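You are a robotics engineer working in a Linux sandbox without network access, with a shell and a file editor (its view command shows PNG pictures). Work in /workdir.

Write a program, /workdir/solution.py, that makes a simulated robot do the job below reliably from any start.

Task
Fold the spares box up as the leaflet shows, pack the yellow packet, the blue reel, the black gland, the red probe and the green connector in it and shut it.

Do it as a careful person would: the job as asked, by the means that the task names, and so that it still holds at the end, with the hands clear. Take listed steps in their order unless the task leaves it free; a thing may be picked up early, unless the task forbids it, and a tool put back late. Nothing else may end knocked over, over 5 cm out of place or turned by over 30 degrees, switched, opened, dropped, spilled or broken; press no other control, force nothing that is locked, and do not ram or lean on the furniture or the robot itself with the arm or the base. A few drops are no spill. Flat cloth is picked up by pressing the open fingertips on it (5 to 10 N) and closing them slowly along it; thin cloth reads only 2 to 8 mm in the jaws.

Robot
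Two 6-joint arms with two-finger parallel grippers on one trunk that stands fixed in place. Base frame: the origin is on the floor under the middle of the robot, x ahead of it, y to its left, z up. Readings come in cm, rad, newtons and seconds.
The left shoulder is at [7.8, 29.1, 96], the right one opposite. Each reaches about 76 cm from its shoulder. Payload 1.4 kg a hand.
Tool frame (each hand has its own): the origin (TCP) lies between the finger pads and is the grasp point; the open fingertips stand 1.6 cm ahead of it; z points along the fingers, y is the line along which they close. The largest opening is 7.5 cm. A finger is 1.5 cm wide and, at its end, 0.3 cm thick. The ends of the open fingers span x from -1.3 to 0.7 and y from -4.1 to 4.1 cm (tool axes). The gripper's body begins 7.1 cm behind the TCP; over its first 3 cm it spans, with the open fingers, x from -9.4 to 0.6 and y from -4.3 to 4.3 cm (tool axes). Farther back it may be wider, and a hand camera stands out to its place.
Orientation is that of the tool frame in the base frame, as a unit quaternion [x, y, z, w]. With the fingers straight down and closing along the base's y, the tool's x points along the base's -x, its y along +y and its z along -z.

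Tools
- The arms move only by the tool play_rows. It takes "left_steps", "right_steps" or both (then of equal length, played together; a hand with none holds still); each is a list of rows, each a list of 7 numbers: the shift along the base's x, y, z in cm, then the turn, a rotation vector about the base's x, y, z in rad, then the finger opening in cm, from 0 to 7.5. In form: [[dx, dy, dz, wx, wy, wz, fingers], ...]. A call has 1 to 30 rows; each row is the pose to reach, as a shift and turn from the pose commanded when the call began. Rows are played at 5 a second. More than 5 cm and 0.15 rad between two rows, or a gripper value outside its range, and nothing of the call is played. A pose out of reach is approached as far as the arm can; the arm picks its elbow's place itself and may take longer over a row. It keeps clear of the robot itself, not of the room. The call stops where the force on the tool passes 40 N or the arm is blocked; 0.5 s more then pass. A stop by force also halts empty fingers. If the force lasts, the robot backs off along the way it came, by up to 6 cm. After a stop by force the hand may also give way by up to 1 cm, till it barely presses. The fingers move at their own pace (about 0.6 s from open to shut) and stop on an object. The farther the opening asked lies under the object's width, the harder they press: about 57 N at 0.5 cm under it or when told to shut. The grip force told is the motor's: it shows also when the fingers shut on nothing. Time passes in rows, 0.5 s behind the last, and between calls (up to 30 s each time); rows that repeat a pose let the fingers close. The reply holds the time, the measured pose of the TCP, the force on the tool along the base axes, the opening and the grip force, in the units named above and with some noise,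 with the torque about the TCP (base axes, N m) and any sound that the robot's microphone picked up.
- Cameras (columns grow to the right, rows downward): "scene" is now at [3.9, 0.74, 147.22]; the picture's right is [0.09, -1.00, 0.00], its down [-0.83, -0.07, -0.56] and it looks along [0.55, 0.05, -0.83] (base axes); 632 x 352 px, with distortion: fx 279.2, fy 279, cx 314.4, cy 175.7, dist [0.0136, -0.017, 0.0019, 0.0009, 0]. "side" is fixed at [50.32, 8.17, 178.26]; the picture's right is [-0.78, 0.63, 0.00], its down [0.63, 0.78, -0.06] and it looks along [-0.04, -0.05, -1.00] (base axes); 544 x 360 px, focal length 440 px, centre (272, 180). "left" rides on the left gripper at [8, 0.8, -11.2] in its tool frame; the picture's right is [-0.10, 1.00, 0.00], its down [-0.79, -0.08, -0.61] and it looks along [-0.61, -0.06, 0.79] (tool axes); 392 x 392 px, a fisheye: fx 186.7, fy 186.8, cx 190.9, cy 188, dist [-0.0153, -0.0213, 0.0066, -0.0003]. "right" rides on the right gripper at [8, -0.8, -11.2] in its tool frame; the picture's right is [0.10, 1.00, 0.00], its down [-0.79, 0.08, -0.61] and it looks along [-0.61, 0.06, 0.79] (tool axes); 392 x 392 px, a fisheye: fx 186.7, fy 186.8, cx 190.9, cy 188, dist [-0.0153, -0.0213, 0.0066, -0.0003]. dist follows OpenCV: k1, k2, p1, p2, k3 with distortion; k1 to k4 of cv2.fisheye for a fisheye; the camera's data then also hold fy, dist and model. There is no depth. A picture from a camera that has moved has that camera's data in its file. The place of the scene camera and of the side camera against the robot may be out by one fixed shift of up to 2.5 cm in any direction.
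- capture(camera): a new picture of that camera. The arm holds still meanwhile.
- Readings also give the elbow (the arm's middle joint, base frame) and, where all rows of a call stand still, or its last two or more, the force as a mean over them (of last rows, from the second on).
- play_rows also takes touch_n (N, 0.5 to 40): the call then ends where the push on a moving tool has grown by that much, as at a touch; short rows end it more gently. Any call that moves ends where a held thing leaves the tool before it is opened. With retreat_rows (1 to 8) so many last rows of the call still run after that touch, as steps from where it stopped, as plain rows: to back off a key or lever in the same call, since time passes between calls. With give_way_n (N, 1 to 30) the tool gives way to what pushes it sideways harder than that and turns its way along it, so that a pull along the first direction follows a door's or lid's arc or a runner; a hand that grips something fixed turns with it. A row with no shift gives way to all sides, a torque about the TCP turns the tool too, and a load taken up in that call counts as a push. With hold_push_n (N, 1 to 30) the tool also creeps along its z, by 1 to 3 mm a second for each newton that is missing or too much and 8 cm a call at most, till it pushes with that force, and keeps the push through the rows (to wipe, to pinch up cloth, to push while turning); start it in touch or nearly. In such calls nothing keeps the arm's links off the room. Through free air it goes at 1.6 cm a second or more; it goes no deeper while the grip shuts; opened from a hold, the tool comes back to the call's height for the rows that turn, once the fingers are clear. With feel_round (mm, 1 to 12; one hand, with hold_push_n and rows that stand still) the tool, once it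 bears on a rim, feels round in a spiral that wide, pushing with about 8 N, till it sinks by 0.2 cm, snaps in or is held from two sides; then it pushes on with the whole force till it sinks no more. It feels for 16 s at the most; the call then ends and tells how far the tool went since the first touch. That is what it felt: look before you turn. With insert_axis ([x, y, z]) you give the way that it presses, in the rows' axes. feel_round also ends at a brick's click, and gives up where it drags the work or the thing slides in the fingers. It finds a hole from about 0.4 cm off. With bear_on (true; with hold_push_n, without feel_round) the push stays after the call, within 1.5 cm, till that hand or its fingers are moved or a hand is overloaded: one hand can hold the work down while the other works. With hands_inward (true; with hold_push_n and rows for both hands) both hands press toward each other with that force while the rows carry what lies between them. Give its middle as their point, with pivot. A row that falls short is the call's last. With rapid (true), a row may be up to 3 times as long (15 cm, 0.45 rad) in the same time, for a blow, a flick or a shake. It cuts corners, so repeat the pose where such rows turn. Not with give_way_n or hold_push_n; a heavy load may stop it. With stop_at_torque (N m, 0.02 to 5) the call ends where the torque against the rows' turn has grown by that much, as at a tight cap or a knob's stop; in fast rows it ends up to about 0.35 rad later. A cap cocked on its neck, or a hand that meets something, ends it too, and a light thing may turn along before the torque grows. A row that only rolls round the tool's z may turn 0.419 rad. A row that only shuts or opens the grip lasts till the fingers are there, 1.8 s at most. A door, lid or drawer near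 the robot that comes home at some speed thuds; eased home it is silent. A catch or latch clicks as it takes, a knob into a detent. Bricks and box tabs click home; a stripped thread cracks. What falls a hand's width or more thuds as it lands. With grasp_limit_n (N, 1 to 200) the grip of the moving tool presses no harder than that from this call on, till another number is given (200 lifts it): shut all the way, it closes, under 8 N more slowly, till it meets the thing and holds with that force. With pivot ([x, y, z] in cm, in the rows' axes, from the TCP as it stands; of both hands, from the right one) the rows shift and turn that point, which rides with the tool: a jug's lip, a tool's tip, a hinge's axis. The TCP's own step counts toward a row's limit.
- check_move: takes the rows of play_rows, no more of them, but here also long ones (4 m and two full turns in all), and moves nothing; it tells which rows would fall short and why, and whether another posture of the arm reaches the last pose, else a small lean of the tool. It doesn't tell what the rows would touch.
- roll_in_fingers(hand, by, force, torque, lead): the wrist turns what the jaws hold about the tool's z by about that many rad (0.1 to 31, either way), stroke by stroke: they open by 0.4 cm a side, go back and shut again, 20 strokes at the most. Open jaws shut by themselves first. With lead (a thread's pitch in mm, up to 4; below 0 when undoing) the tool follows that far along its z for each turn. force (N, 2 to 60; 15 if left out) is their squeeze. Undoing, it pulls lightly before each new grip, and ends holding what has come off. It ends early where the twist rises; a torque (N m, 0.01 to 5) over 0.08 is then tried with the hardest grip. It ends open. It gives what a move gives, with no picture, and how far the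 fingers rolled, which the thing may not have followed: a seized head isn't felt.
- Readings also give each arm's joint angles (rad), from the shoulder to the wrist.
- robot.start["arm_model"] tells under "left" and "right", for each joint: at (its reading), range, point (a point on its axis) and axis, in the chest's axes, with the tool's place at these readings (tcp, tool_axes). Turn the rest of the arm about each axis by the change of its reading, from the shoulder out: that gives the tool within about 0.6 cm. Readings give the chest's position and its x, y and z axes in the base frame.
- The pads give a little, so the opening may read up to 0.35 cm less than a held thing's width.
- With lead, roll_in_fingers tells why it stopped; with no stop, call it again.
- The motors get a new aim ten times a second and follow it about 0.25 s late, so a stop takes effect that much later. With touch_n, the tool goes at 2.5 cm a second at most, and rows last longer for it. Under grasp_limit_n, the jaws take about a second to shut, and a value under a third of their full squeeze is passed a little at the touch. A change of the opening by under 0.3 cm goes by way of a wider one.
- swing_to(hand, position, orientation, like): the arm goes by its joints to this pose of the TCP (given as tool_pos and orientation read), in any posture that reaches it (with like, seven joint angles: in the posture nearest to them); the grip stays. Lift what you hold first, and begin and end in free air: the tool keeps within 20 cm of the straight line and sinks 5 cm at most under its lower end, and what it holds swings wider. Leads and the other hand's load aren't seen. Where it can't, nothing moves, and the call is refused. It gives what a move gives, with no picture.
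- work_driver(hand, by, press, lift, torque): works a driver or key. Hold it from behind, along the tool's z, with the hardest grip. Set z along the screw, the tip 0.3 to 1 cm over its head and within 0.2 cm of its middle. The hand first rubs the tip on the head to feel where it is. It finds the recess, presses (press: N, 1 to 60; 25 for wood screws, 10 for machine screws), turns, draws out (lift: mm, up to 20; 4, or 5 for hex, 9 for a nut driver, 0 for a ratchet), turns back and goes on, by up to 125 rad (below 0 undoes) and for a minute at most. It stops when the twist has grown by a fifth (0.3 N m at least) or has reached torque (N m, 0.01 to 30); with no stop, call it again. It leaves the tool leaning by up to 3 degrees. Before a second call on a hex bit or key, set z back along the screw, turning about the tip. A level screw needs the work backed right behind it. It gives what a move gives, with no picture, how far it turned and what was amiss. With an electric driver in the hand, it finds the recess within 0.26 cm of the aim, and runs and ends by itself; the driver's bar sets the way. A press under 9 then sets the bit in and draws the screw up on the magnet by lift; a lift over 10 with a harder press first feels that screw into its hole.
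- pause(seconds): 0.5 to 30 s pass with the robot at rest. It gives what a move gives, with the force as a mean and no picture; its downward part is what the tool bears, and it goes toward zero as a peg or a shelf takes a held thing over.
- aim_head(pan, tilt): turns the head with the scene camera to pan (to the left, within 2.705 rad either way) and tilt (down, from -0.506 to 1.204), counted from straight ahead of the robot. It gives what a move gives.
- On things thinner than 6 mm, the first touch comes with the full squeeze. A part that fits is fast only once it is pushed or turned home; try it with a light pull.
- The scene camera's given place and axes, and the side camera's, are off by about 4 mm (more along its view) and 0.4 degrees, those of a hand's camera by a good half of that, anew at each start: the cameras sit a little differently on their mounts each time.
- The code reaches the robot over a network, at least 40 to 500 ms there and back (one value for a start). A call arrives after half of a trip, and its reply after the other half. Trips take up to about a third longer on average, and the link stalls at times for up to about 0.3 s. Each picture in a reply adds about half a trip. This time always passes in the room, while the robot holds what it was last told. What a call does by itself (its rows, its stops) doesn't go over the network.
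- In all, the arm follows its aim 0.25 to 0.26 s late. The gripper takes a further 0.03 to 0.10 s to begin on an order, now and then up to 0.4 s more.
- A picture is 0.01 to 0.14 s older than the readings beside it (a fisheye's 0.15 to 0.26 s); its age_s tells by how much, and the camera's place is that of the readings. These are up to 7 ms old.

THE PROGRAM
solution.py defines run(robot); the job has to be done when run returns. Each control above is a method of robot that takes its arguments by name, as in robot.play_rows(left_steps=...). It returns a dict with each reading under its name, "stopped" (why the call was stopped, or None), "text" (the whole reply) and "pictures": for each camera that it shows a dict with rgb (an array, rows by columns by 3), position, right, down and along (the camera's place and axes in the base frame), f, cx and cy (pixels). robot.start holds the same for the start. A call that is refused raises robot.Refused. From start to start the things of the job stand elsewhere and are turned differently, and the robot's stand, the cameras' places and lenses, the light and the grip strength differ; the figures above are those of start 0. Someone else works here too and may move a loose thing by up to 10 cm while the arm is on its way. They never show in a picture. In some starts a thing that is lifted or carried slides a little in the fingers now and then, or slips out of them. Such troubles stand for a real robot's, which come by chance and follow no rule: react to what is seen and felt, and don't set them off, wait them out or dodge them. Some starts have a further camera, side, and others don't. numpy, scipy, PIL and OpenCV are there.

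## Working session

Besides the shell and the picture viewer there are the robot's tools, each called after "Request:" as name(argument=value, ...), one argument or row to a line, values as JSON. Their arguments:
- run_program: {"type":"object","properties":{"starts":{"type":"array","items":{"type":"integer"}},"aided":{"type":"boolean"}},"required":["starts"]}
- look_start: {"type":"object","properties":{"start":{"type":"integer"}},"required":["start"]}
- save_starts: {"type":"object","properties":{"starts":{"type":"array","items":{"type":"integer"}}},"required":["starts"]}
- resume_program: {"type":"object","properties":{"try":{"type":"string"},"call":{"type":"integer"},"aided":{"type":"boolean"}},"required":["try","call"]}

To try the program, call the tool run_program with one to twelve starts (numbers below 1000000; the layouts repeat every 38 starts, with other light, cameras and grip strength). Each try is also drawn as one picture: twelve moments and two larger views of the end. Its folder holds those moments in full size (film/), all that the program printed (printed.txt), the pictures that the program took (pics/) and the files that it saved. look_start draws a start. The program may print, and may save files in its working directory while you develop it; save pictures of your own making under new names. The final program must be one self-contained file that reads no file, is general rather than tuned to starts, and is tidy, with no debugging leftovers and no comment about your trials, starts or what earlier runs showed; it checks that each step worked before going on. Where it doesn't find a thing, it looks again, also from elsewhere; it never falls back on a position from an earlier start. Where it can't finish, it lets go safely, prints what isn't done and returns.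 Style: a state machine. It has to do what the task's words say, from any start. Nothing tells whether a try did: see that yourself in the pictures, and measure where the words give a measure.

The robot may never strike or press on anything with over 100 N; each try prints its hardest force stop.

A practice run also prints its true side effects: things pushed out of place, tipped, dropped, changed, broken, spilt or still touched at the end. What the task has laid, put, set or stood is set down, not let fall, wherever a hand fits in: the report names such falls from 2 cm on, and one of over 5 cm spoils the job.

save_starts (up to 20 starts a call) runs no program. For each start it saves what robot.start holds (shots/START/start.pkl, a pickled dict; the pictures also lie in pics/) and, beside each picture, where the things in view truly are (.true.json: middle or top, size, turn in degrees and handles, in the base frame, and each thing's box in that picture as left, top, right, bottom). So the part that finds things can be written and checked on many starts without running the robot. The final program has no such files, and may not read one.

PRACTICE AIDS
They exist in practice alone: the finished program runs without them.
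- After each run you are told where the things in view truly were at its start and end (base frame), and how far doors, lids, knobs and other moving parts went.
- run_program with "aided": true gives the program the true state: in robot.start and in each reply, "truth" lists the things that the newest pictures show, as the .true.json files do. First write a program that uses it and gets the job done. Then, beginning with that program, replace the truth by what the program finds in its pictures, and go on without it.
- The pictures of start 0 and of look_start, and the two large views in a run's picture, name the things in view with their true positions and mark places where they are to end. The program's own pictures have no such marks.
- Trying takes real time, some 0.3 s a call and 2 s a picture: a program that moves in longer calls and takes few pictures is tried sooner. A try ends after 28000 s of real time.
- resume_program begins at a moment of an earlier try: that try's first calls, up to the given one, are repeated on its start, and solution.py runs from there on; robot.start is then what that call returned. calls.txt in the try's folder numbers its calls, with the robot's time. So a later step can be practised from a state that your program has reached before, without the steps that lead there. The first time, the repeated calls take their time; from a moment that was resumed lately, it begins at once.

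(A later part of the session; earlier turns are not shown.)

```bash
cd /workdir && cat p/8_job.py
```

```text
# ------------------------------------------------------------------ the job

class State(Enum):
    SURVEY = 'finding the box and the parts'
    CLEAR = 'making room for the box'
    SIDES = 'folding up the sides'
    EARS = 'folding in the ears'
    FRONT = 'rolling over the front wall'
    WINGS = 'folding in the wings and the flap'
    LID = 'raising the lid'
    PACK = 'packing the parts'
    SHUT = 'shutting the box'
    DONE = 'done'
    RECOVER = 'backing off'
    GIVE_UP = 'giving up'


# The angles at which the hinges should come to rest while the box stands open.
OPEN = ({name: 86 if 'side' in name else 101 if 'wing' in name else 92 for name in HINGES} |
        {'front wall': 90, 'wall top': 84, 'inner wall': 96, 'back wall': 38, 'lid': 10, 'flap': 60})
# Spots round the flat blank that the fingers need as well.
FINGER_ROOM = np.vstack([lattice((-5, 0, 5), (-21,), (0,)), lattice((-15.8, 15.8), (-5, -2, 2, 5), (0,)),
                         lattice((-14.3, 14.3), (18, 21, 23), (0,)), lattice((-3, 0, 3), (31.8,), (0,))])


def wished(*names):
    return {name: OPEN[name] for name in names}


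def corners(part, place):
    half = vec(*part.size) / 2
    return apply(place, part.body * (1, 1, 0) if part.round else lattice((-half[0], 0, half[0]), (-half[1], half[1]), (0,)))


class Job:
    """A state machine. Each state's handler does one thing, looks at the result and names the next state."""

    def __init__(self, robot):
        self.rig = Rig(robot)
        self.bench = Bench(self.rig)
        self.hands = None
        self.tries = Counter()
        self.unpacked = list(PARTS)
        self.state = self.step = State.SURVEY   # the step is the last state that was part of the job proper
        self.trouble = None

    def run(self):
        while self.state is not State.DONE:
            if self.state not in (State.RECOVER, State.GIVE_UP):
                self.step = self.state
            try:
                self.state = getattr(self, self.state.name.lower())()
            except Stopped:
                self.state = State.RECOVER
            except Stuck as trouble:
                self.state, self.trouble = State.GIVE_UP, trouble

    def may(self, what, limit):
        """Counts a try and tells whether it is within the limit."""
        self.tries[what] += 1
        return self.tries[what] <= limit

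    def must(self, what, limit):
        if not self.may(what, limit):
            raise Stuck(f'{what} failed')

    @property
    def angles(self):
        return self.bench.box.angles

    @property
    def lid_slope(self):
        return self.angles['back wall'] + self.angles['lid']

    def free_hands(self):
        """Lifts both hands off the work and sets down what they carry where it came from."""
        self.tries['blocked'] += 1
        for arm in self.rig.arms[::(-1) ** self.tries['blocked']]:
            homeward = unit((arm.chain.shoulder - arm.reading()[:3, 3]) * (1, 1, 0))
            arm.rise(0 if arm.load else min(WIDE, arm.gap + 1.5), homeward * 4 * (self.tries['blocked'] > 1))
        for arm in self.rig.arms:
            if arm.load:
                self.hands.put(arm, arm.load)

    def recover(self):
        """Frees the hands after a move was cut short, and looks at what has come of it."""
        self.must('backing off', 40)
        self.free_hands()
        if self.step is not State.SURVEY:
            self.bench.look()
        self.tries['blocked'] = 0
        return self.step

    def give_up(self):
        steps = list(State)
        undone = [state.value for state in steps[steps.index(self.step):steps.index(State.DONE)]]
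        print(f'Stopped because {self.trouble}. Not done: {", ".join(undone)}.')
        if self.unpacked:
            print(f'Not packed: {", ".join(part.name for part in self.unpacked)}.')
        for _ in range(3):
            with suppress(Stopped):
                self.free_hands()
                self.bench.overview()
                break
        return State.DONE

    def survey(self):
        bench = self.bench
        self.must('the calibration', 4)
        if not bench.calibrate(bench.find_blank()):
            return State.SURVEY
        self.hands = Hands(bench)
        bench.map_table(bench.overview())
        bench.find_parts(PARTS)
        bench.map_table(bench.overview())
        return State.CLEAR

    def work_pose(self, sides=False, near=False):
        """Where the box is best worked on, at its sides or elsewhere; near is for work that needs table under
        its near edge."""
        bench, sense = self.bench, self.hands.sense
        x, y, yaw = (38.5, 5, 8) if sides else (40, 0, 0)
        return table_pose(max(min(x, bench.leaflet - (20 if sides else 17.5)), bench.front_edge + (10 if near else 6)),
                          min(y * sense, bench.left_edge - 29 + 9 * sense), 90 + (90 + yaw) * sense)

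    def bring(self, sides=False, near=False):
        goal = self.work_pose(sides, near)
        for _ in range(3):
            change = difference(self.bench.box.pose, goal)
            if abs(change[0]) < 1.6 and abs(change[1]) < 2.5 and abs(change[5]) < 0.07:
                return
            with self.bench.working({}):
                self.hands.drag(goal)

    def arms_for(self, part):
        return sorted(self.rig.arms, key=lambda arm: norm(self.bench.places[part][:3, 3] - arm.chain.shoulder))

    def free_spots(self, part, arm, busy, relay):
        """Spots on the table for a part, the best first: clear of the busy points, uncrowded and in easy reach.
        A relay spot lies between the two arms, on the blank too while that is flat."""
        spots, room = PLAN[::3, ::3].reshape(-1, 3), self.bench.room[::3, ::3].ravel()
        others = [self.bench.places[other][:3, 3] for other in self.unpacked if other is not part]
        room = np.minimum(room, cdist(spots, np.reshape(others, (-1, 3))).min(1, initial=99) - 3.5)
        distance = norm((spots - arm.chain.shoulder)[:, :2])
        leeway = np.full(len(spots), 99) if relay and self.step is State.CLEAR else busy.query(spots[:, :2])[0]
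        leeway = leeway - part.size[0] / 2
        cost = (np.maximum(0, 4 - leeway) + 1.5 * np.maximum(0, 6 - room) + 0.3 * np.maximum(0, np.abs(distance - 38) - 10) +
                0.05 * norm(spots - (vec(40, 0, TABLE) if relay else self.bench.places[part][:3, 3])) * (1 + 5 * relay))
        usable = (room > 3.5) & (leeway > 1.7) & (distance < 56)
        return spots[usable][np.argsort(cost[usable])[:120]]

    def set_aside(self, part, busy):
        """Moves a part to a free spot from which it can be packed, or else to where the other hand can take it on."""
        bench, hands, place = self.bench, self.hands, self.bench.places[part]
        around, grips = {'obstacles': bench.box.surface()}, {}
        headings = [heading for heading in range(0, 360, 15) if part.size[0] < 6 or abs(sind(heading)) < 0.8]
        options = sorted(product(headings, (10, 25, -8, 38, 45, 50)),
                         key=lambda o: abs(o[1] - 8) + (not part.round) * (45 * abs(sind(2 * o[0])) + 20 * abs(sind(o[0]))))
        for arm in self.arms_for(part):
            grips[arm] = arm.choose(partial(hands.grasp, part, place), options, 1, **around)
        for relay, (arm, (grip, margin)) in product((False, True), grips.items()):
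            spots, taker = self.free_spots(part, arm, busy, relay), arm.other if relay else arm
            for spot, skew in product(spots[:len(spots) * (margin > 0.1)], (0, 35, -35, 70, -70, 100, -100)):
                goal = table_pose(*spot[:2], bearing(spot - arm.chain.shoulder) - grip[0] + skew)
                goal[2, 3] += CARD * (norm(around['obstacles'] - spot).min() < 2)
                ways = hands.grasp(part, goal, *grip)
                if arm.margin(ways, **around) > min(margin, 1.2) - 0.1 and self.can_take(taker, part, goal, relay):
                    if hands.pick(arm, part, grip) and hands.put(arm, ways[1]):
                        bench.places[part] = goal
                    bench.find_parts(self.unpacked)
                    return
        raise Stuck(f'the {part.name} is out of reach')

    def can_take(self, arm, part, place, only_take):
        if only_take:
            return any(arm.margin(self.hands.grasp(part, place, heading, 25)) > 1.5 for heading in (0, 180))
        return self.packing(arm, part, place, 1.4) is not None

    def packing(self, arm, part, place, needed):
        """The grip with which the arm can take a part from that place to its slot, and its pose there; or None."""
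        hands = self.hands
        box = self.bench.box if self.step is State.PACK else Box(self.work_pose(near=True), OPEN)
        slot = apply(box.pose, (part.slot[0] * hands.sense, part.slot[1], CARD))
        azimuth = bearing(-hands.own_end(arm) if part.round else -hands.sense * X)

        def goal(heading):
            return pose(box.pose[:3, :3] @ turn(Z, azimuth - heading), slot)

        def plan(*grip):
            return hands.grasp(part, place, *grip) + hands.grasp(part, goal(grip[0]), *grip)

        options = [(heading, tilt) for tilt in (18, 8, 28, 36) for heading in range(0, 360, 45 if part.round else 180)]
        grip, margin = arm.choose(plan, options, 1.4, obstacles=box.surface())
        return (grip, goal(grip[0])) if margin >= needed else None

    def clear(self):
        """Sets aside each part that lies where the box will go, or that could not be packed from where it lies."""
        bench = self.bench
        blank = Box(np.eye(4)).surface()
        goals = [self.work_pose(sides, near) for sides in (True, False) for near in (True, False)]
        path = [blend(bench.box.pose, goal, share) for goal in goals[:2] for share in np.linspace(0, 1, 6)]
        busy = cKDTree(np.vstack([apply(T, blank) for T in path + goals] + [apply(T, FINGER_ROOM) for T in goals])[:, :2])
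        for part in PARTS:
            place = bench.places[part]
            in_the_way = busy.query(corners(part, place)[:, :2])[0].min() < 1.1
            if in_the_way or not any(self.packing(arm, part, place, 1) for arm in self.arms_for(part)):
                if self.may(f'setting aside the {part.name}', 5):
                    self.set_aside(part, busy)
                    return State.CLEAR
        bench.look()
        return State.SIDES

    def start_crease(self, arm, name, sides):
        """Gives a panel that lies too flat for a finger one more stroke. Tells whether it needed one."""
        angle = max(0, self.angles[name])
        if angle > (10.5 if name == 'wall top' else 15 if self.tries[f'creasing the {name}'] >= 4 else 20):
            return False
        self.must(f'creasing the {name}', 12)
        self.bring(sides, near=PANELS[name].hinge[0] * self.hands.sense > 0)
        with self.bench.working({name: 13 if name == 'wall top' else angle + 18}):
            self.hands.pinch_up(arm, name, angle)
        return True

    def sides(self):
        hands, names = self.hands, ('left side', 'right side')[::int(self.hands.sense)]
        if any(self.start_crease(hands.front_arm, name, True) for name in ('wall top', *names)):
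            return State.SIDES
        for name, arm in zip(names, (hands.front_arm, hands.lid_arm)):
            if self.angles[name] < 81 and self.may(f'folding the {name}', 3):
                self.bring(sides=True)
                with self.bench.working(wished(name) | {ear: -10 for ear in HINGES if PANELS[ear].parent == name}):
                    hands.hold_down(arm.other, 9.5 * hands.own_end(arm.other)[1])
                    hands.push_over(arm, name, 153, 18, 13 + 3 * self.tries[f'folding the {name}'])
                    arm.other.rise()
                return State.SIDES
            if self.angles[name] < 70:
                raise Stuck(f'the {name} does not stay up')
        return State.EARS

    def ears(self):
        hands = self.hands
        for end, arm, y in (('back', hands.lid_arm, -10.5), ('front', hands.front_arm, 4.5)):
            names = [name for name in (f'left {end} ear', f'right {end} ear') if self.angles[name] < 76]
            if names:
                self.must(f'folding in the {end} ears', 4)
                self.bring()
                with self.bench.working(wished('left side', 'right side', *names) | {'wall top': 13}):
                    if end == 'front' and self.angles['wall top'] > 24 - 7 * (self.tries['folding in the front ears'] > 1):
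                        hands.hold_down(arm, -15)
                        arm.rise()
                    hands.hold_down(arm.other, y)
                    for name in names:
                        hands.fold_ear(arm, name)
                    arm.other.rise()
                return State.EARS
        return State.FRONT

    def front(self):
        hands, locked = self.hands, wished('front wall', 'wall top', 'inner wall')
        if self.angles['front wall'] > 78 and self.angles['wall top'] + self.angles['inner wall'] > 160:
            if self.rig.clicks >= 2 or not self.may('pressing the wall top', 2):
                return State.WINGS
            with self.bench.working(locked):
                hands.press_wall_top()
            return State.FRONT
        self.must('locking the front wall', 5)
        self.bring()
        self.rig.clicks = 0
        with self.bench.working(locked):
            hands.hold_down(hands.lid_arm, 4.5)
            hands.roll_front()
            hands.lock_front()
            hands.lid_arm.rise()
        return State.FRONT

    def wings(self):
        hands, names = self.hands, ('left wing', 'right wing', 'flap')
        if any(self.start_crease(hands.lid_arm, name, False) for name in names):
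            return State.WINGS
        for name in names:
            # The wings have to drop into the box freely; the flap keeps its spring, which holds the lid shut.
            if self.angles[name] < (45 if name == 'flap' else 85):
                self.must(f'folding the {name}', 5)
                self.bring()
                with self.bench.working(wished(name)):
                    if name == 'flap':
                        hands.hold_down(hands.front_arm, 14.5)
                        hands.push_over(hands.lid_arm, name, 97 + 7 * self.tries['folding the flap'], 20)
                    else:
                        hands.hold_down(hands.front_arm, 10.5, 22)
                        hands.push_over(hands.lid_arm, name, 165, 16, 9.5)
                    hands.front_arm.rise()
                return State.WINGS
        return State.LID

    def lid(self):
        hands = self.hands
        if self.lid_slope > (36 if self.tries['raising the lid'] < 4 else 20):
            return State.PACK
        self.must('raising the lid', 7)
        if self.lid_slope < 6:
            self.bring(near=True)
        self.rig.headroom = TABLE + 20
        low = self.lid_slope < 16
        with self.bench.working({'back wall': 20, 'lid': 5, 'flap': self.angles['flap']} if low else wished('back wall', 'lid')):
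            hands.hold_down(hands.front_arm, -1, 38)
            if low:
                hands.lift_lid()
            else:
                hands.raise_lid()
            hands.front_arm.rise()
        return State.LID

    def inside(self, part, slack):
        """Whether a part lies in the box and, but for that slack, out of the way of the wings and the flap."""
        x, y, _ = apply(inverse(self.bench.box.pose), corners(part, self.bench.places[part])).T
        return np.abs(x).max() < 7.8 + slack and -5.3 - slack < y.min() and y.max() < 7 + slack

    def pack(self):
        if not self.unpacked:
            return State.SHUT
        bench, hands, part = self.bench, self.hands, self.unpacked[0]
        self.must(f'packing the {part.name}', 7)
        for arm in self.arms_for(part):
            if plan := self.packing(arm, part, bench.places[part], 0.5):
                grip, goal = plan
                above, way = hands.grasp(part, goal, *grip)
                with bench.working({}):
                    laid = hands.pick(arm, part, grip) and hands.put(arm, way)
                    if laid:
                        bench.places[part] = goal
                        arm.go(replace(above, gap=None), above, hold=2)
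                        bench.locate(part, arm)
                if not laid:
                    bench.find_parts(self.unpacked)
                if self.inside(part, 0 if self.tries[f'packing the {part.name}'] < 4 else 2):
                    self.unpacked.remove(part)
                return State.PACK
        self.set_aside(part, cKDTree(bench.box.surface()[:, :2]))
        return State.PACK

    def shut(self):
        if self.lid_slope > 171:
            return State.DONE
        if self.lid_slope <= 20:
            return State.LID
        self.must('shutting the lid', 5)
        self.rig.headroom = TABLE + 22
        with self.bench.working({'back wall': 88, 'lid': 94, 'flap': 86}):
            self.hands.lower_lid()
            self.hands.tuck_flap()
            self.rig.pause(5)
        return State.SHUT


def run(robot):
    Job(robot).run()
```

```bash
cd /workdir && cat p/6_bench.py && cat p/3_box.py && cat src/devjob.py && cat x1.py mk.sh
```

```text
# ------------------------------------------------------------------ the bench

CAMERA = vec(8, 0, -11.2)           # a hand's camera in the tool frame
SIGHT = unit(vec(-0.14, 0, 1))      # the middle of what it sees past the fingers


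def looking(eye, target, azimuth):
    """The waypoint that has the hand's camera at the eye and the target in sight."""
    R, sight = facing(azimuth), unit(target - eye)
    R = turn(np.cross(R @ SIGHT, sight), np.degrees(np.arccos(R @ SIGHT @ sight))) @ R
    return Way.to(eye, R, WIDE, at=CAMERA)


class Bench:
    """What is known of the table, the box and the parts, and the looking that finds it out."""

    # For the left arm, and mirrored for the right: where its camera is put for calibration and which way it faces.
    STATIONS = ((28, 20, 104, -20), (34, 32, 100, -75), (26, 2, 103, 0), (44, 26, 102, -110), (30, 0, 101, 25),
                (39, 12, 103, -60), (22, 26, 98, -45), (40, 14, 106, 40), (28, -2, 101, -30), (40, 22, 101, -10),
                (34, 10, 98, -95), (24, 12, 96, 20))
    # Likewise for a search: where the camera is put, which spot it looks at and which way it faces.
    LOOKOUTS = (((33, 18, 104), (48, 26), 0), ((42, 22, 104), (62, 6), -35), ((36, 22, 102), (28, 0), -90),
                ((30, 36, 102), (34, 44), 30))

    def __init__(self, rig):
        self.rig = rig
        self.box = None
        self.hoped = {}     # the angles that the hinges being worked on should come to
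        self.places = {}    # each part's pose on the table, with X along its length
        self.room = self.front_edge = self.left_edge = self.leaflet = None

    @property
    def sense(self):
        """1 if the box has its lid to the robot's right and its right side toward the robot, else -1."""
        return -np.sign(self.box.pose[0, 0])

    def overview(self):
        """A picture from the head with the arms out of the way."""
        self.rig.travel({arm: Way.to(vec(26, 44 * arm.side, 102), facing(20 * arm.side, 10)) for arm in self.rig.arms})
        return self.rig.view()

    def find_blank(self):
        for pan in (0, 0.4, -0.4):
            self.rig.take(self.rig.robot.aim_head(pan=pan, tilt=1.0))
            view = self.overview()
            box, share = fit_box([view], search_box(view, Box(table_pose(45, 0, 0)), np.arange(0, 360, 4)))
            if share > 0.5:
                self.box = box
                self.map_table(view)
                return view
        raise Stuck('the flat box is not to be seen')

    def map_table(self, view):
        """Finds the table's edges, the leaflet's foot and how much room there is round each spot, parts aside."""
        pixels, (x, y, _) = view.project(PLAN), np.moveaxis(PLAN, 2, 0)
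        blank = cv2.dilate(sample(box_mask(view, self.box), pixels), np.ones((5, 5))) > 127
        bare = cv2.morphologyEx(sample(np.uint8(view.table) * 255, pixels), cv2.MORPH_OPEN, np.ones((3, 3))) > 127
        free = cv2.morphologyEx(np.uint8(bare | blank), cv2.MORPH_CLOSE, np.ones((3, 3)))
        labels = cv2.connectedComponents(free, connectivity=4)[1]
        free = labels == np.bincount(labels[blank]).argmax()
        ahead = np.abs(y[0]) < 32
        self.front_edge = np.percentile(np.where(free, x, 99).min(0)[ahead], 60)
        self.left_edge = np.median(np.where(free, y, -99).max(1)[np.abs(x[:, 0] - self.front_edge - 20) < 15])
        self.rig.shelf = vec(self.front_edge + 24, self.left_edge + 1)
        far = np.where(free & ahead, x, 0).max(0)
        far = np.where((far > 50) & (y[0] < self.left_edge - 3), far, 99)
        self.rig.horizon = y[0], -cv2.dilate(-far, np.ones((7, 1))).ravel()
        self.leaflet = np.percentile(far[np.abs(y[0]) < 22], 20)
        for place in self.places.values():
            free |= norm(PLAN - place[:3, 3]) < 5
        free &= (x >= self.front_edge) & (y <= self.left_edge)
        self.room = cv2.distanceTransform(np.uint8(np.pad(free, 1)), cv2.DIST_L2, 5)[1:-1, 1:-1] * PLAN_CELL

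    def calibrate(self, overview):
        """Tells whether the arms and cameras could be calibrated on the flat blank."""
        rig, calibration = self.rig, Calibration(self.rig, self.box)
        middle = apply(self.box.pose, (0, 6, 0))
        shift = np.clip(middle - (44, -2, TABLE), (-2, -12, 0), (4, 4, 0))
        calibration.add_view(overview)
        for arm in rig.arms:
            for number, (x, y, z, azimuth) in enumerate(self.STATIONS):
                ways = (looking(vec(x, y * arm.side, z) + share * shift, middle, azimuth * arm.side) for share in (1, 0))
                if way := next((way for way in ways if arm.margin([way]) > 0.7), None):
                    arm.travel(way)
                    arm.go(way, hold=1)
                    if calibration.add_view(rig.view(arm)) and number < 3:
                        calibration.solve()
            calibration.add_view(self.overview())
        if not calibration.finish():
            return False
        for arm in rig.arms:
            def plan(y, tilt):
                point = apply(calibration.box.pose, (0, y, CARD))
                return [Way.to(point, facing(bearing(point - arm.chain.shoulder), tilt), 0, -14 * Z)]

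            way, = arm.plan(plan, product(vec(-4, -14, 8, 20) * arm.side * self.sense, (10, 25, 40)), 2)
            way = arm.eased(way)
            arm.press(way)
            calibration.add_touch(arm, way.push)
            arm.rise()
            self.overview()
        calibration.solve(2)
        self.box = calibration.box
        return True

    def watch(self, height=92, aside=26):
        """Pictures of the box from the head and from both its ends."""
        middle = apply(self.box.pose, (0, 4, 0))
        x, y = np.clip(middle[0] - 6, 30, 38), np.clip(middle[1], -10, 10)
        self.rig.travel({arm: arm.plan(lambda back: [Way.to(vec(x - back, y + aside * arm.side, height),
                                                            facing(-80 * arm.side, 35))], product((0, 3, 6, 9)))[0]
                         for arm in self.rig.arms})
        return [self.rig.view(arm) for arm in (None, *self.rig.arms)]

    def look(self):
        """Measures anew where the box stands and how far the hinges that were worked on are folded."""
        for stand, doubted in (((), {}), ((98, 30), self.box.angles)):
            box, share = measure(self.watch(*stand), self.box, doubted | self.hoped)
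            if share > 0.45:
                self.box, self.hoped = box, {}
                return
        raise Stuck('the box no longer stands as it should')

    @contextmanager
    def working(self, hoped):
        """Wraps a piece of work on the box, which is measured afterwards."""
        self.hoped = hoped
        yield
        self.look()

    def spot(self, view, part, around, within):
        """What looks most like the part near a point: how much so, less for a long way off, and its pose."""
        x, y, _ = np.moveaxis(FINE_PLAN, 2, 0)
        allowed = (norm(FINE_PLAN - around) < within) & (x > self.front_edge - 4) & (y < self.left_edge + 2)
        found = [(overlap - 0.003 * norm(place[:3, 3] - around), place) for overlap, place in sightings(view, part, allowed)
                 if not any(arm.hides(view.pose[:3, 3], place[:3, 3] + Z) for arm in self.rig.arms)]
        worth, place = max(found, key=lambda sighting: sighting[0], default=(0, np.eye(4)))
        return worth, pose(None, CARD * Z * (norm(self.box.surface() - place[:3, 3]).min() < 1)) @ place

    def search_views(self):
        yield self.overview()
        for (eye, target, azimuth), arm in product(self.LOOKOUTS, self.rig.arms):
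            way = looking(vec(*eye) * (1, arm.side, 1), vec(*target, TABLE) * (1, arm.side, 1), azimuth * arm.side)
            if arm.margin([way]) > 1:
                arm.travel(way)
                arm.go(way, hold=1)
                yield self.rig.view(arm)
                self.overview()

    def find_parts(self, parts):
        """Looks for these parts from the head and, as long as one is in doubt, from elsewhere."""
        best = dict.fromkeys(parts, (0, None))
        for view in self.search_views():
            for part in parts:
                sighting = self.spot(view, part, self.places.get(part, self.box.pose)[:3, 3], 70)
                best[part] = max(best[part], sighting, key=lambda sighting: sighting[0])
            if all(worth > 0.6 for worth, _ in best.values()):
                break
        for part, (worth, place) in best.items():
            if worth < 0.35:
                raise Stuck(f'the {part.name} is not to be seen')
            self.places[part] = place

    def locate(self, part, arm):
        """Looks with a hand's camera for a part near where it should lie, and tells whether it is there."""
        expected = self.places[part]
        worth, place = self.spot(self.rig.view(arm), part, expected[:3, 3], 13)
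        if worth > 0.35:
            twist = bearing(expected[:, 0]) - bearing(place[:, 0])
            self.places[part] = place @ pose(turn(Z, twist if part.round else 180 * round(twist / 180)))
        return worth > 0.35


# ------------------------------------------------------------------ the box

@dataclass(frozen=True)
class Panel:
    """A part of the blank as it lies flat: the middle of its hinge, the way it extends and its outline."""
    name: str
    parent: str
    hinge: tuple
    out: tuple
    length: float
    outline: tuple


def panels():
    def across(name, parent, start, length, *half):
        outline = half + tuple((-x, y) for x, y in reversed(half))
        return Panel(name, parent, (0, start, CARD / 2), (0, np.sign(start), 0), length, outline)

    def beside(name, parent, hinge, out, length, *outline):
        return Panel(f'{side} {name}', parent, (sx * hinge[0], hinge[1], CARD / 2), (sx * out[0], out[1], 0), length,
                     tuple((sx * x, y) for x, y in outline))

    yield across('base', None, -7.15, 0, (9.15, -7.15), (9.15, 7.15))
    yield across('front wall', 'base', -7.15, 5.13, (9.2, -12.28), (9.2, -7.15))
    yield across('wall top', 'front wall', -12.28, 5.57, (8.85, -12.93), (8.85, -12.28))
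    yield across('inner wall', 'wall top', -12.93, 4.92, (3.3, -17.85), (3.6, -18.15), (6.6, -18.15), (6.9, -17.85),
                 (8.55, -17.85), (8.85, -12.93))
    yield across('back wall', 'base', 7.15, 5.12, (9.2, 7.15), (9.2, 12.27))
    yield across('lid', 'back wall', 12.27, 13.3, (8.68, 12.27), (8.68, 25.57))
    yield across('flap', 'lid', 25.57, 4.33, (8.15, 25.57), (7, 29.9))
    for side, sx in (('left', -1), ('right', 1)):
        yield beside('side', 'base', (9.15, 0), (1, 0), 5.1, (9.15, -6.83), (14.25, -6.83), (14.25, 6.83), (9.15, 6.83))
        for end, sy in (('front', -1), ('back', 1)):
            yield beside(f'{end} ear', f'{side} side', (11.8, 6.83 * sy), (0, sy), 5.92, (9.6, 6.83 * sy),
                         (14.05, 6.83 * sy), (14.05, 10.95 * sy), (13.1, 12.75 * sy), (9.6, 12.75 * sy))
        yield beside('wing', 'lid', (8.68, 20.5), (1, 0), 4.27, (8.68, 13.15), (9.7, 13.35), (10.5, 13.9), (11.5, 15.1),
                     (12.95, 17.7), (12.95, 23.3), (8.68, 24.85))


PANELS = {panel.name: panel for panel in panels()}
HINGES = list(PANELS)[1:]


@dataclass
class Edges:
    """Points on the panels' outlines, each with the directions along the edge, out of the panel and off its face."""
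    panel: np.ndarray
    point: np.ndarray
    along: np.ndarray
    outward: np.ndarray
    normal: np.ndarray
    cut: np.ndarray     # a free edge, not a hinge

    def __getitem__(self, which):
        return Edges(*(values[which] for values in vars(self).values()))


def flat_edges(spacing):
    rows = []
    for number, panel in enumerate(PANELS.values()):
        corners = np.array([(x, y, CARD / 2) for x, y in panel.outline])
        sense = np.sign(np.cross(corners, np.roll(corners, -1, 0))[:, 2].sum())
        for start, end in zip(corners, np.roll(corners, -1, 0)):
            count, along = int(norm(end - start) / spacing), unit(end - start)
            outward = sense * np.cross(along, Z)
            for share in (np.arange(count) + 0.5) / max(count, 1):
                point = start + (end - start) * share
                beyond = tuple(point[:2] + 0.1 * outward[:2])
                cut = all(cv2.pointPolygonTest(np.float32(other.outline), beyond, False) < 0 for other in PANELS.values())
                rows.append((number, point, along, outward, Z, cut))
    return Edges(*map(np.array, zip(*rows)))


EDGES, FEW_EDGES = flat_edges(0.55), flat_edges(0.8)


def millimetres(points):
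    """The cells of SHAPES that points of the flat blank fall in."""
    return np.clip((np.asarray(points)[..., :2] + (15.55, 21.05)) * 10, 0, (309, 519)).astype(np.int32)


SHAPES = np.array([cv2.fillPoly(np.zeros((520, 310), np.uint8), [millimetres(panel.outline)], 1)
                   for panel in PANELS.values()])
FACE_PANELS, *FACE_CELLS = np.nonzero(SHAPES[:, ::12, ::12])
FACE_POINTS = np.c_[1.2 * np.transpose(FACE_CELLS[::-1]) - (15.5, 21), np.zeros(len(FACE_PANELS))]


class Box:
    """Where the box stands and how far each hinge is folded."""

    def __init__(self, T, angles=None):
        self.pose = T
        self.angles = dict.fromkeys(HINGES, 0.0) | (angles or {})
        self.panel_poses = self.unfold()

    def changed(self, T=None, angles=None):
        return Box(self.pose if T is None else T, self.angles | (angles or {}))

    def unfold(self):
        poses = {'base': self.pose}
        for name in HINGES:
            panel = PANELS[name]
            R = rotation(vec(panel.out[1], -panel.out[0], 0) * np.radians(self.angles[name]))
            poses[name] = poses[panel.parent] @ pose(R, panel.hinge - R @ panel.hinge)
        return np.array(list(poses.values()))

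    def place(self, edges):
        """The flat blank's edges where they are now."""
        T = self.panel_poses[edges.panel]
        point, along, outward, normal = (np.einsum('nij,nj->ni', T[:, :3, :3], v)
                                         for v in (edges.point, edges.along, edges.outward, edges.normal))
        return Edges(edges.panel, point + T[:, :3, 3], along, outward, normal, edges.cut)

    def surface(self):
        """Points all over the panels."""
        T = self.panel_poses[np.r_[FACE_PANELS, FEW_EDGES.panel]]
        return np.einsum('nij,nj->ni', T[:, :3, :3], np.vstack([FACE_POINTS, FEW_EDGES.point])) + T[:, :3, 3]

    def hides(self, edges, eye):
        """Which of these placed edges lie behind another panel."""
        R, origin = self.panel_poses[:, :3, :3], self.panel_poses[:, None, :3] @ (0, 0, CARD / 2, 1)
        eyes, points = (eye - origin) @ R, (edges.point - origin) @ R
        share = points[..., 2] / (points[..., 2] - eyes[..., 2] + 1e-9)
        panel, edge = np.nonzero((share > 0.004) & (share < 1) & (np.arange(len(R))[:, None] != edges.panel))
        x, y = millimetres(points[panel, edge] + (eyes[panel, 0] - points[panel, edge]) * share[panel, edge, None]).T
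        return np.bincount(edge, SHAPES[panel, y, x], len(edges.point)) > 0

    def way(self, point, R, gap=None, push=(0, 0, 0), at=TIP):
        """A waypoint given in the box frame."""
        axes = self.pose[:3, :3]
        return Way.to(apply(self.pose, point), axes @ R, gap, axes @ push, at)
"dev harness: truth overrides + logging"
import sys,os,time,pickle,traceback,zlib; sys.path.insert(0,'/workdir/src')
import final
from final import *
np.set_printoptions(precision=1,suppress=True,linewidth=200)
TN={h:'spares box '+h.replace('wing','lid wing').replace('flap','lid flap') for h in HINGES}
AB={h:''.join(w[0] for w in h.split()).upper() for h in HINGES}; AB['flap']='FL'; AB['lid']='LID'
KNOWN=set(pickle.load(open('/workdir/shots/0/start.pkl','rb')))|{'truth'}
START=int(os.getcwd().split('start')[-1].split('_')[0]) if 'start' in os.getcwd() else 33
class D: T={}; fresh=set(); G=np.eye(4); log=[]; job=None; cache=False; n=0
def P(*a,**k): print(*a,**k,flush=True)
_take=Rig.take
def take(s,r):
    D.n+=1
    for t in r.get('truth',[]): D.T[t['name']]=t; D.fresh.add(t['name'])
    odd=[k+': '+str(v)[:150] for k,v in r.items() if k not in KNOWN and 'mean' not in k and 'allow a turn' not in k and 'stop' not in k and k!='taken']
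    if odd: P('   !',D.n,str(odd).split('can: ')[-1].replace('the arm would meet','meets').replace('(1 is at the shoulder)','')[:110])
    if r['stopped']: P('   STOP',D.n,r['stopped'][11:80],r['left_force'],r['right_force'])
    return _take(s,r)
Rig.take=take
_move=Rig.move
def move(s,paths,*a,**k):
    err=None; D.moving=True
    try: return _move(s,paths,*a,**k)
    finally:
        fr=sys._getframe(1); names=[]
        while fr and len(names)<5: names.append(fr.f_code.co_name); fr=fr.f_back
        R=s.readings
        with open('trace.pkl','ab') as f: pickle.dump(dict(n=D.n,t=R['clock'],who=names,box=D.job.bench.box and D.job.bench.box.pose,k=k,text=R['text'][:0],stop=R['stopped'],
          arms={x.name:dict(goal=(paths[x][-1].pose,paths[x][-1].gap,paths[x][-1].push,paths[x][-1].at) if x in paths else None,pose=x.pose(paths[x][-1].push if x in paths else np.zeros(3)),cmd=x.command,read=x.reading(),gap=x.gap,ff=x.read('finger_force'),force=x.read('force'),q=x.read('joint angles')) for x in s.arms}),f)
Rig.move=move
def truebox():
    b=D.T['spares box']; yaw=b['yaw']; c=vec(*b['centre']); e=[]
    for n,y in (('lid flap',25.57),('lid',12.27),('inner wall',-12.93)):
        t=D.T.get('spares box '+n)
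        if t and t['name'] in D.fresh:
            d=turn(Z,-yaw)@(vec(*t['pivot'])-c)
            if abs(d[1]-y)<.3: e.append((-d[0]/y,y*y))
    if e: yaw+=np.clip(np.degrees(sum(a*w for a,w in e)/(60+sum(w for a,w in e))),-.5,.5)
    return D.G@table_pose(c[0],c[1],yaw)
def trueangles():
    A={h:D.T[TN[h]]['now'] for h in HINGES if TN[h] in D.T}
    for n,k,L in (('lid','back wall',5.12),('wall top','front wall',5.13)):
        if TN[k] not in D.fresh and TN[n] in D.fresh and 'spares box' in D.fresh:
            b=D.T['spares box']; d=turn(Z,-b['yaw'])@(vec(*D.T[TN[n]]['pivot'])-vec(*b['centre'])); A[k]=D.T[TN[k]]['now']=bearing((abs(d[1])-7.15,d[2]))
    return A
def angstr(names=HINGES):
    A=trueangles(); b=D.T.get('spares box')
    return ' '.join('%s=%.0f%s'%(AB[h],A[h],'' if TN[h] in D.fresh else '?') for h in names if h in A and abs(A[h])>1.5)+(' @%.1f,%.1f,%.0f t%s'%(*b['centre'][:2],b['yaw']%360,b['tilt']) if b else '')
def trueplace(part):
    t=D.T[part.name]; return D.G@table_pose(*t['centre'][:2],t['yaw']+90*(t['size'][0]<t['size'][1]))
_init=View.__init__
def init(s,p,arm): _init(s,p,arm); s.raw=p
View.__init__=init
def packv(v): return dict(pic={k:x for k,x in v.raw.items() if k!='rgb'},png=cv2.imencode('.png',v.raw['rgb'])[1],pose=v.pose,arm=v.arm and v.arm.name,tools=[a.pose() for a in D.job.rig.arms])
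def log(kind,views,**k):
    with open('log.pkl','ab') as f: pickle.dump(dict(kind=kind,n=D.n,views=[packv(v) for v in views],T=dict(D.T),fresh=set(D.fresh),G=D.G,**k),f)
def snap(tag,names=HINGES,cams=(None,)):
    D.fresh=set(); rig=D.job.rig
    views=[rig.view(c) for c in cams]
    log('snap',views,tag=tag,true=(truebox(),trueangles()))
    P('    ',tag,angstr(names),'gap %.2f f%.0f'%(D.job.hands.front_arm.gap,D.job.hands.front_arm.read('finger_force')),rig.left.read('force'),rig.right.read('force'))
_cal=Bench.calibrate
def calibrate(s,ov):
    f='/workdir/cal/new_%d.pkl'%START
    if os.path.exists(f) and D.cache:
        c=Calibration(s.rig,s.box); c.first_guess,e=pickle.load(open(f,'rb')); c.first_guess=Box(c.first_guess); c.misfits(e); s.box=c.box; ok=True
    else:
        ok=_cal(s,ov); c=D.cal
        P('cal',ok,list(Counter(o.view.arm and o.view.arm.name for o in c.outlines).values()),'rms %.2f'%np.mean([np.sqrt(np.mean(m**2)) for m in c.misfits(c.errors)[:-2]]),[m.round(1) for m in c.misfits(c.errors)[-2:]])
        if ok: pickle.dump((c.first_guess.pose,c.errors),open(f,'wb'))
    if 'spares box' in D.T:
        D.G=np.eye(4); D.G=s.box.pose@inverse(D.B0)
    P('table front %.1f left %.1f leaflet %.1f G'%(s.front_edge,s.left_edge,s.leaflet),(s.box.pose[:2,3]-D.B0[:2,3]) if 'spares box' in D.T else '','t=%.0f'%s.rig.readings['clock']); return ok
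Bench.calibrate=calibrate
_ci=Calibration.__init__
def ci(s,*a): _ci(s,*a); D.cal=s
Calibration.__init__=ci
_fb=Bench.find_blank
def fb(s):
    v=_fb(s)
    if 'spares box' in D.T: D.G=np.eye(4); D.B0=truebox()
    return v
Bench.find_blank=fb
_watch=Bench.watch
def watch(s,*a): D.fresh=set(); D.views=_watch(s,*a); return D.views
Bench.watch=watch
_measure=final.measure
def measure(views,box,hoped):
    new,share=_measure(views,box,hoped); msg=''
    if 'spares box' in D.T:
        A=trueangles(); T=truebox(); e=difference(T,new.pose); log('look',views,before=(box.pose,box.angles),hoped=hoped,true=(T,A),got=(new.pose,new.angles))
        names=[h for h in HINGES if h in hoped or abs(A.get(h,0)-new.angles[h])>9 and TN[h] in D.fresh]
        msg=' '.join('%s=%.0f/%.0f%s'%(AB[h],new.angles[h],A.get(h,0),'' if TN[h] in D.fresh else '?') for h in names)
        if norm(e[:3])>.45 or abs(e[5])>.025: msg+=' POSE %.1f %.1f %.1f'%(e[0],e[1],np.degrees(e[5]))
        if D.T['spares box']['tilt']>2: msg+=' TILT %d'%D.T['spares box']['tilt']
    else:
        log('look',views,before=(box.pose,box.angles),hoped=hoped,got=(new.pose,new.angles)); msg=' '.join('%s=%.0f'%(AB[h],new.angles[h]) for h in hoped)
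    P('  look %.0fs'%D.job.rig.readings['clock'],msg,'@%.1f,%.1f,%.0f'%(*new.pose[:2,3],bearing(new.pose[:,0])%360),'share %.2f'%share*int(share<.6))
    return new,share
final.measure=measure
def parterr(s,p):
    if p.name not in D.fresh: return ''
    e=inverse(trueplace(p))@s.places[p]; a=0 if p.round else (bearing(e[:,0])+90)%180-90
    return ' ERR %s %.1f %.1f %.0f'%(p.name[:3],*e[:2,3],a) if norm(e[:2,3])>.8 or abs(a)>12 else ''
_spot=Bench.spot
def spot(s,v,p,*a):
    r=_spot(s,v,p,*a); D.worth=r[0]; D.seen.append('%s%.2f'%(p.name[:3],r[0]))
    if v is not D.lastview: D.lastview=v; log('spot',[v],part=p.name,around=a[0],box=(s.box.pose,s.box.angles))
    return r
Bench.spot=spot; D.lastview=None; D.seen=[]
_fp=Bench.find_parts
def find_parts(s,parts):
    D.fresh=set(); D.seen=[]; first=not s.places
    try: _fp(s,parts)
    finally: P('  parts',*(D.seen if first or len(D.seen)>len(parts) else ()),*('%.0f,%.0f'%tuple(s.places[p][:2,3])+parterr(s,p) for p in parts if p in s.places))
Bench.find_parts=find_parts
_loc=Bench.locate
def locate(s,part,arm):
    D.fresh=set(); old=s.places[part]; r=_loc(s,part,arm); b=inverse(s.box.pose)@s.places[part]; moved=norm(old[:3,3]-s.places[part][:3,3])
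    if D.worth<.65 or moved>1.2 or parterr(s,part) or norm(b[:2,3])<8: P('  locate %.2f moved %.1f box(%.1f %.1f %.0f)'%(D.worth,moved,*b[:2,3],bearing(b[:,0])),parterr(s,part))
    return r
Bench.locate=locate
def traced(cls,name):
    f=getattr(cls,name)
    def g(s,*a,**k):
        P(name,*[x.name if hasattr(x,'name') else np.round(x,1) if isinstance(x,(float,np.floating)) else '' if isinstance(x,(Way,np.ndarray,cKDTree)) else x for x in a]); r=f(s,*a,**k)
        if isinstance(r,(bool,np.bool_)) and not r: P('   ->',r)
        return r
    setattr(cls,name,g)
for n in 'drag pinch_up push_over fold_ear roll_front lock_front press_wall_top lift_lid raise_lid lower_lid tuck_flap pick put'.split(): traced(Hands,n)
traced(Job,'recover'); traced(Job,'set_aside')
_choose=Arm.choose
def choose(s,plan,options,enough=1.5,**k):
    o,m=_choose(s,plan,options,enough,**k)
    if not k and (m<1 or len(o)>2): P('   <%s %s %.1f>'%(s.name,tuple(np.round(x,1).item() if not isinstance(x,str) else x for x in o),m))
    return o,m
Arm.choose=choose
def main(robot,cls=Job):
    t=time.time()
    for x in robot.start.get('truth',[]): D.T[x['name']]=x
    try: D.job=cls(robot); D.job.run()
    except Stuck as e: P('STUCK',e)
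    except Exception: P(traceback.format_exc())
    P('FINAL',D.job.step.name,D.job.trouble,angstr())
    P('END sim %.0f real %.0f cpu %.0f'%(D.job.rig.readings['clock'],time.time()-t,time.process_time()),'\n'*3000)
D.cache=True
N=('back wall','lid','flap','left wing','right wing','front wall')
F=('front wall','wall top','inner wall','left side','right side','left front ear','right front ear')
def note(s,tag):
    front=tag.split()[0] in ('rolled','down','squeezed','relaxed','pressed','dragged','let')
    who=s.lid_arm if tag in('pressed','dragged','lifted','raised') else s.front_arm
    snap(tag+' '+str(s.fingertips(who)),F if front else N,cams=(None,s.lid_arm if front else s.front_arm))
Hands.note=note
#!/bin/sh
# mk.sh NAME [extra.py]: snapshot the sources and write a dev solution.py
cd /workdir && ./build.sh && mkdir -p snap/$1 && cp src/final.py snap/$1/ && sed "s#/workdir/src#/workdir/snap/$1#" src/devjob.py > snap/$1/devjob.py
{ echo "import sys; sys.path.insert(0,'/workdir/snap/$1')"; echo "from devjob import *"; [ -n "$2" ] && cat $2; echo "def run(robot): main(robot)"; } > solution.py
```

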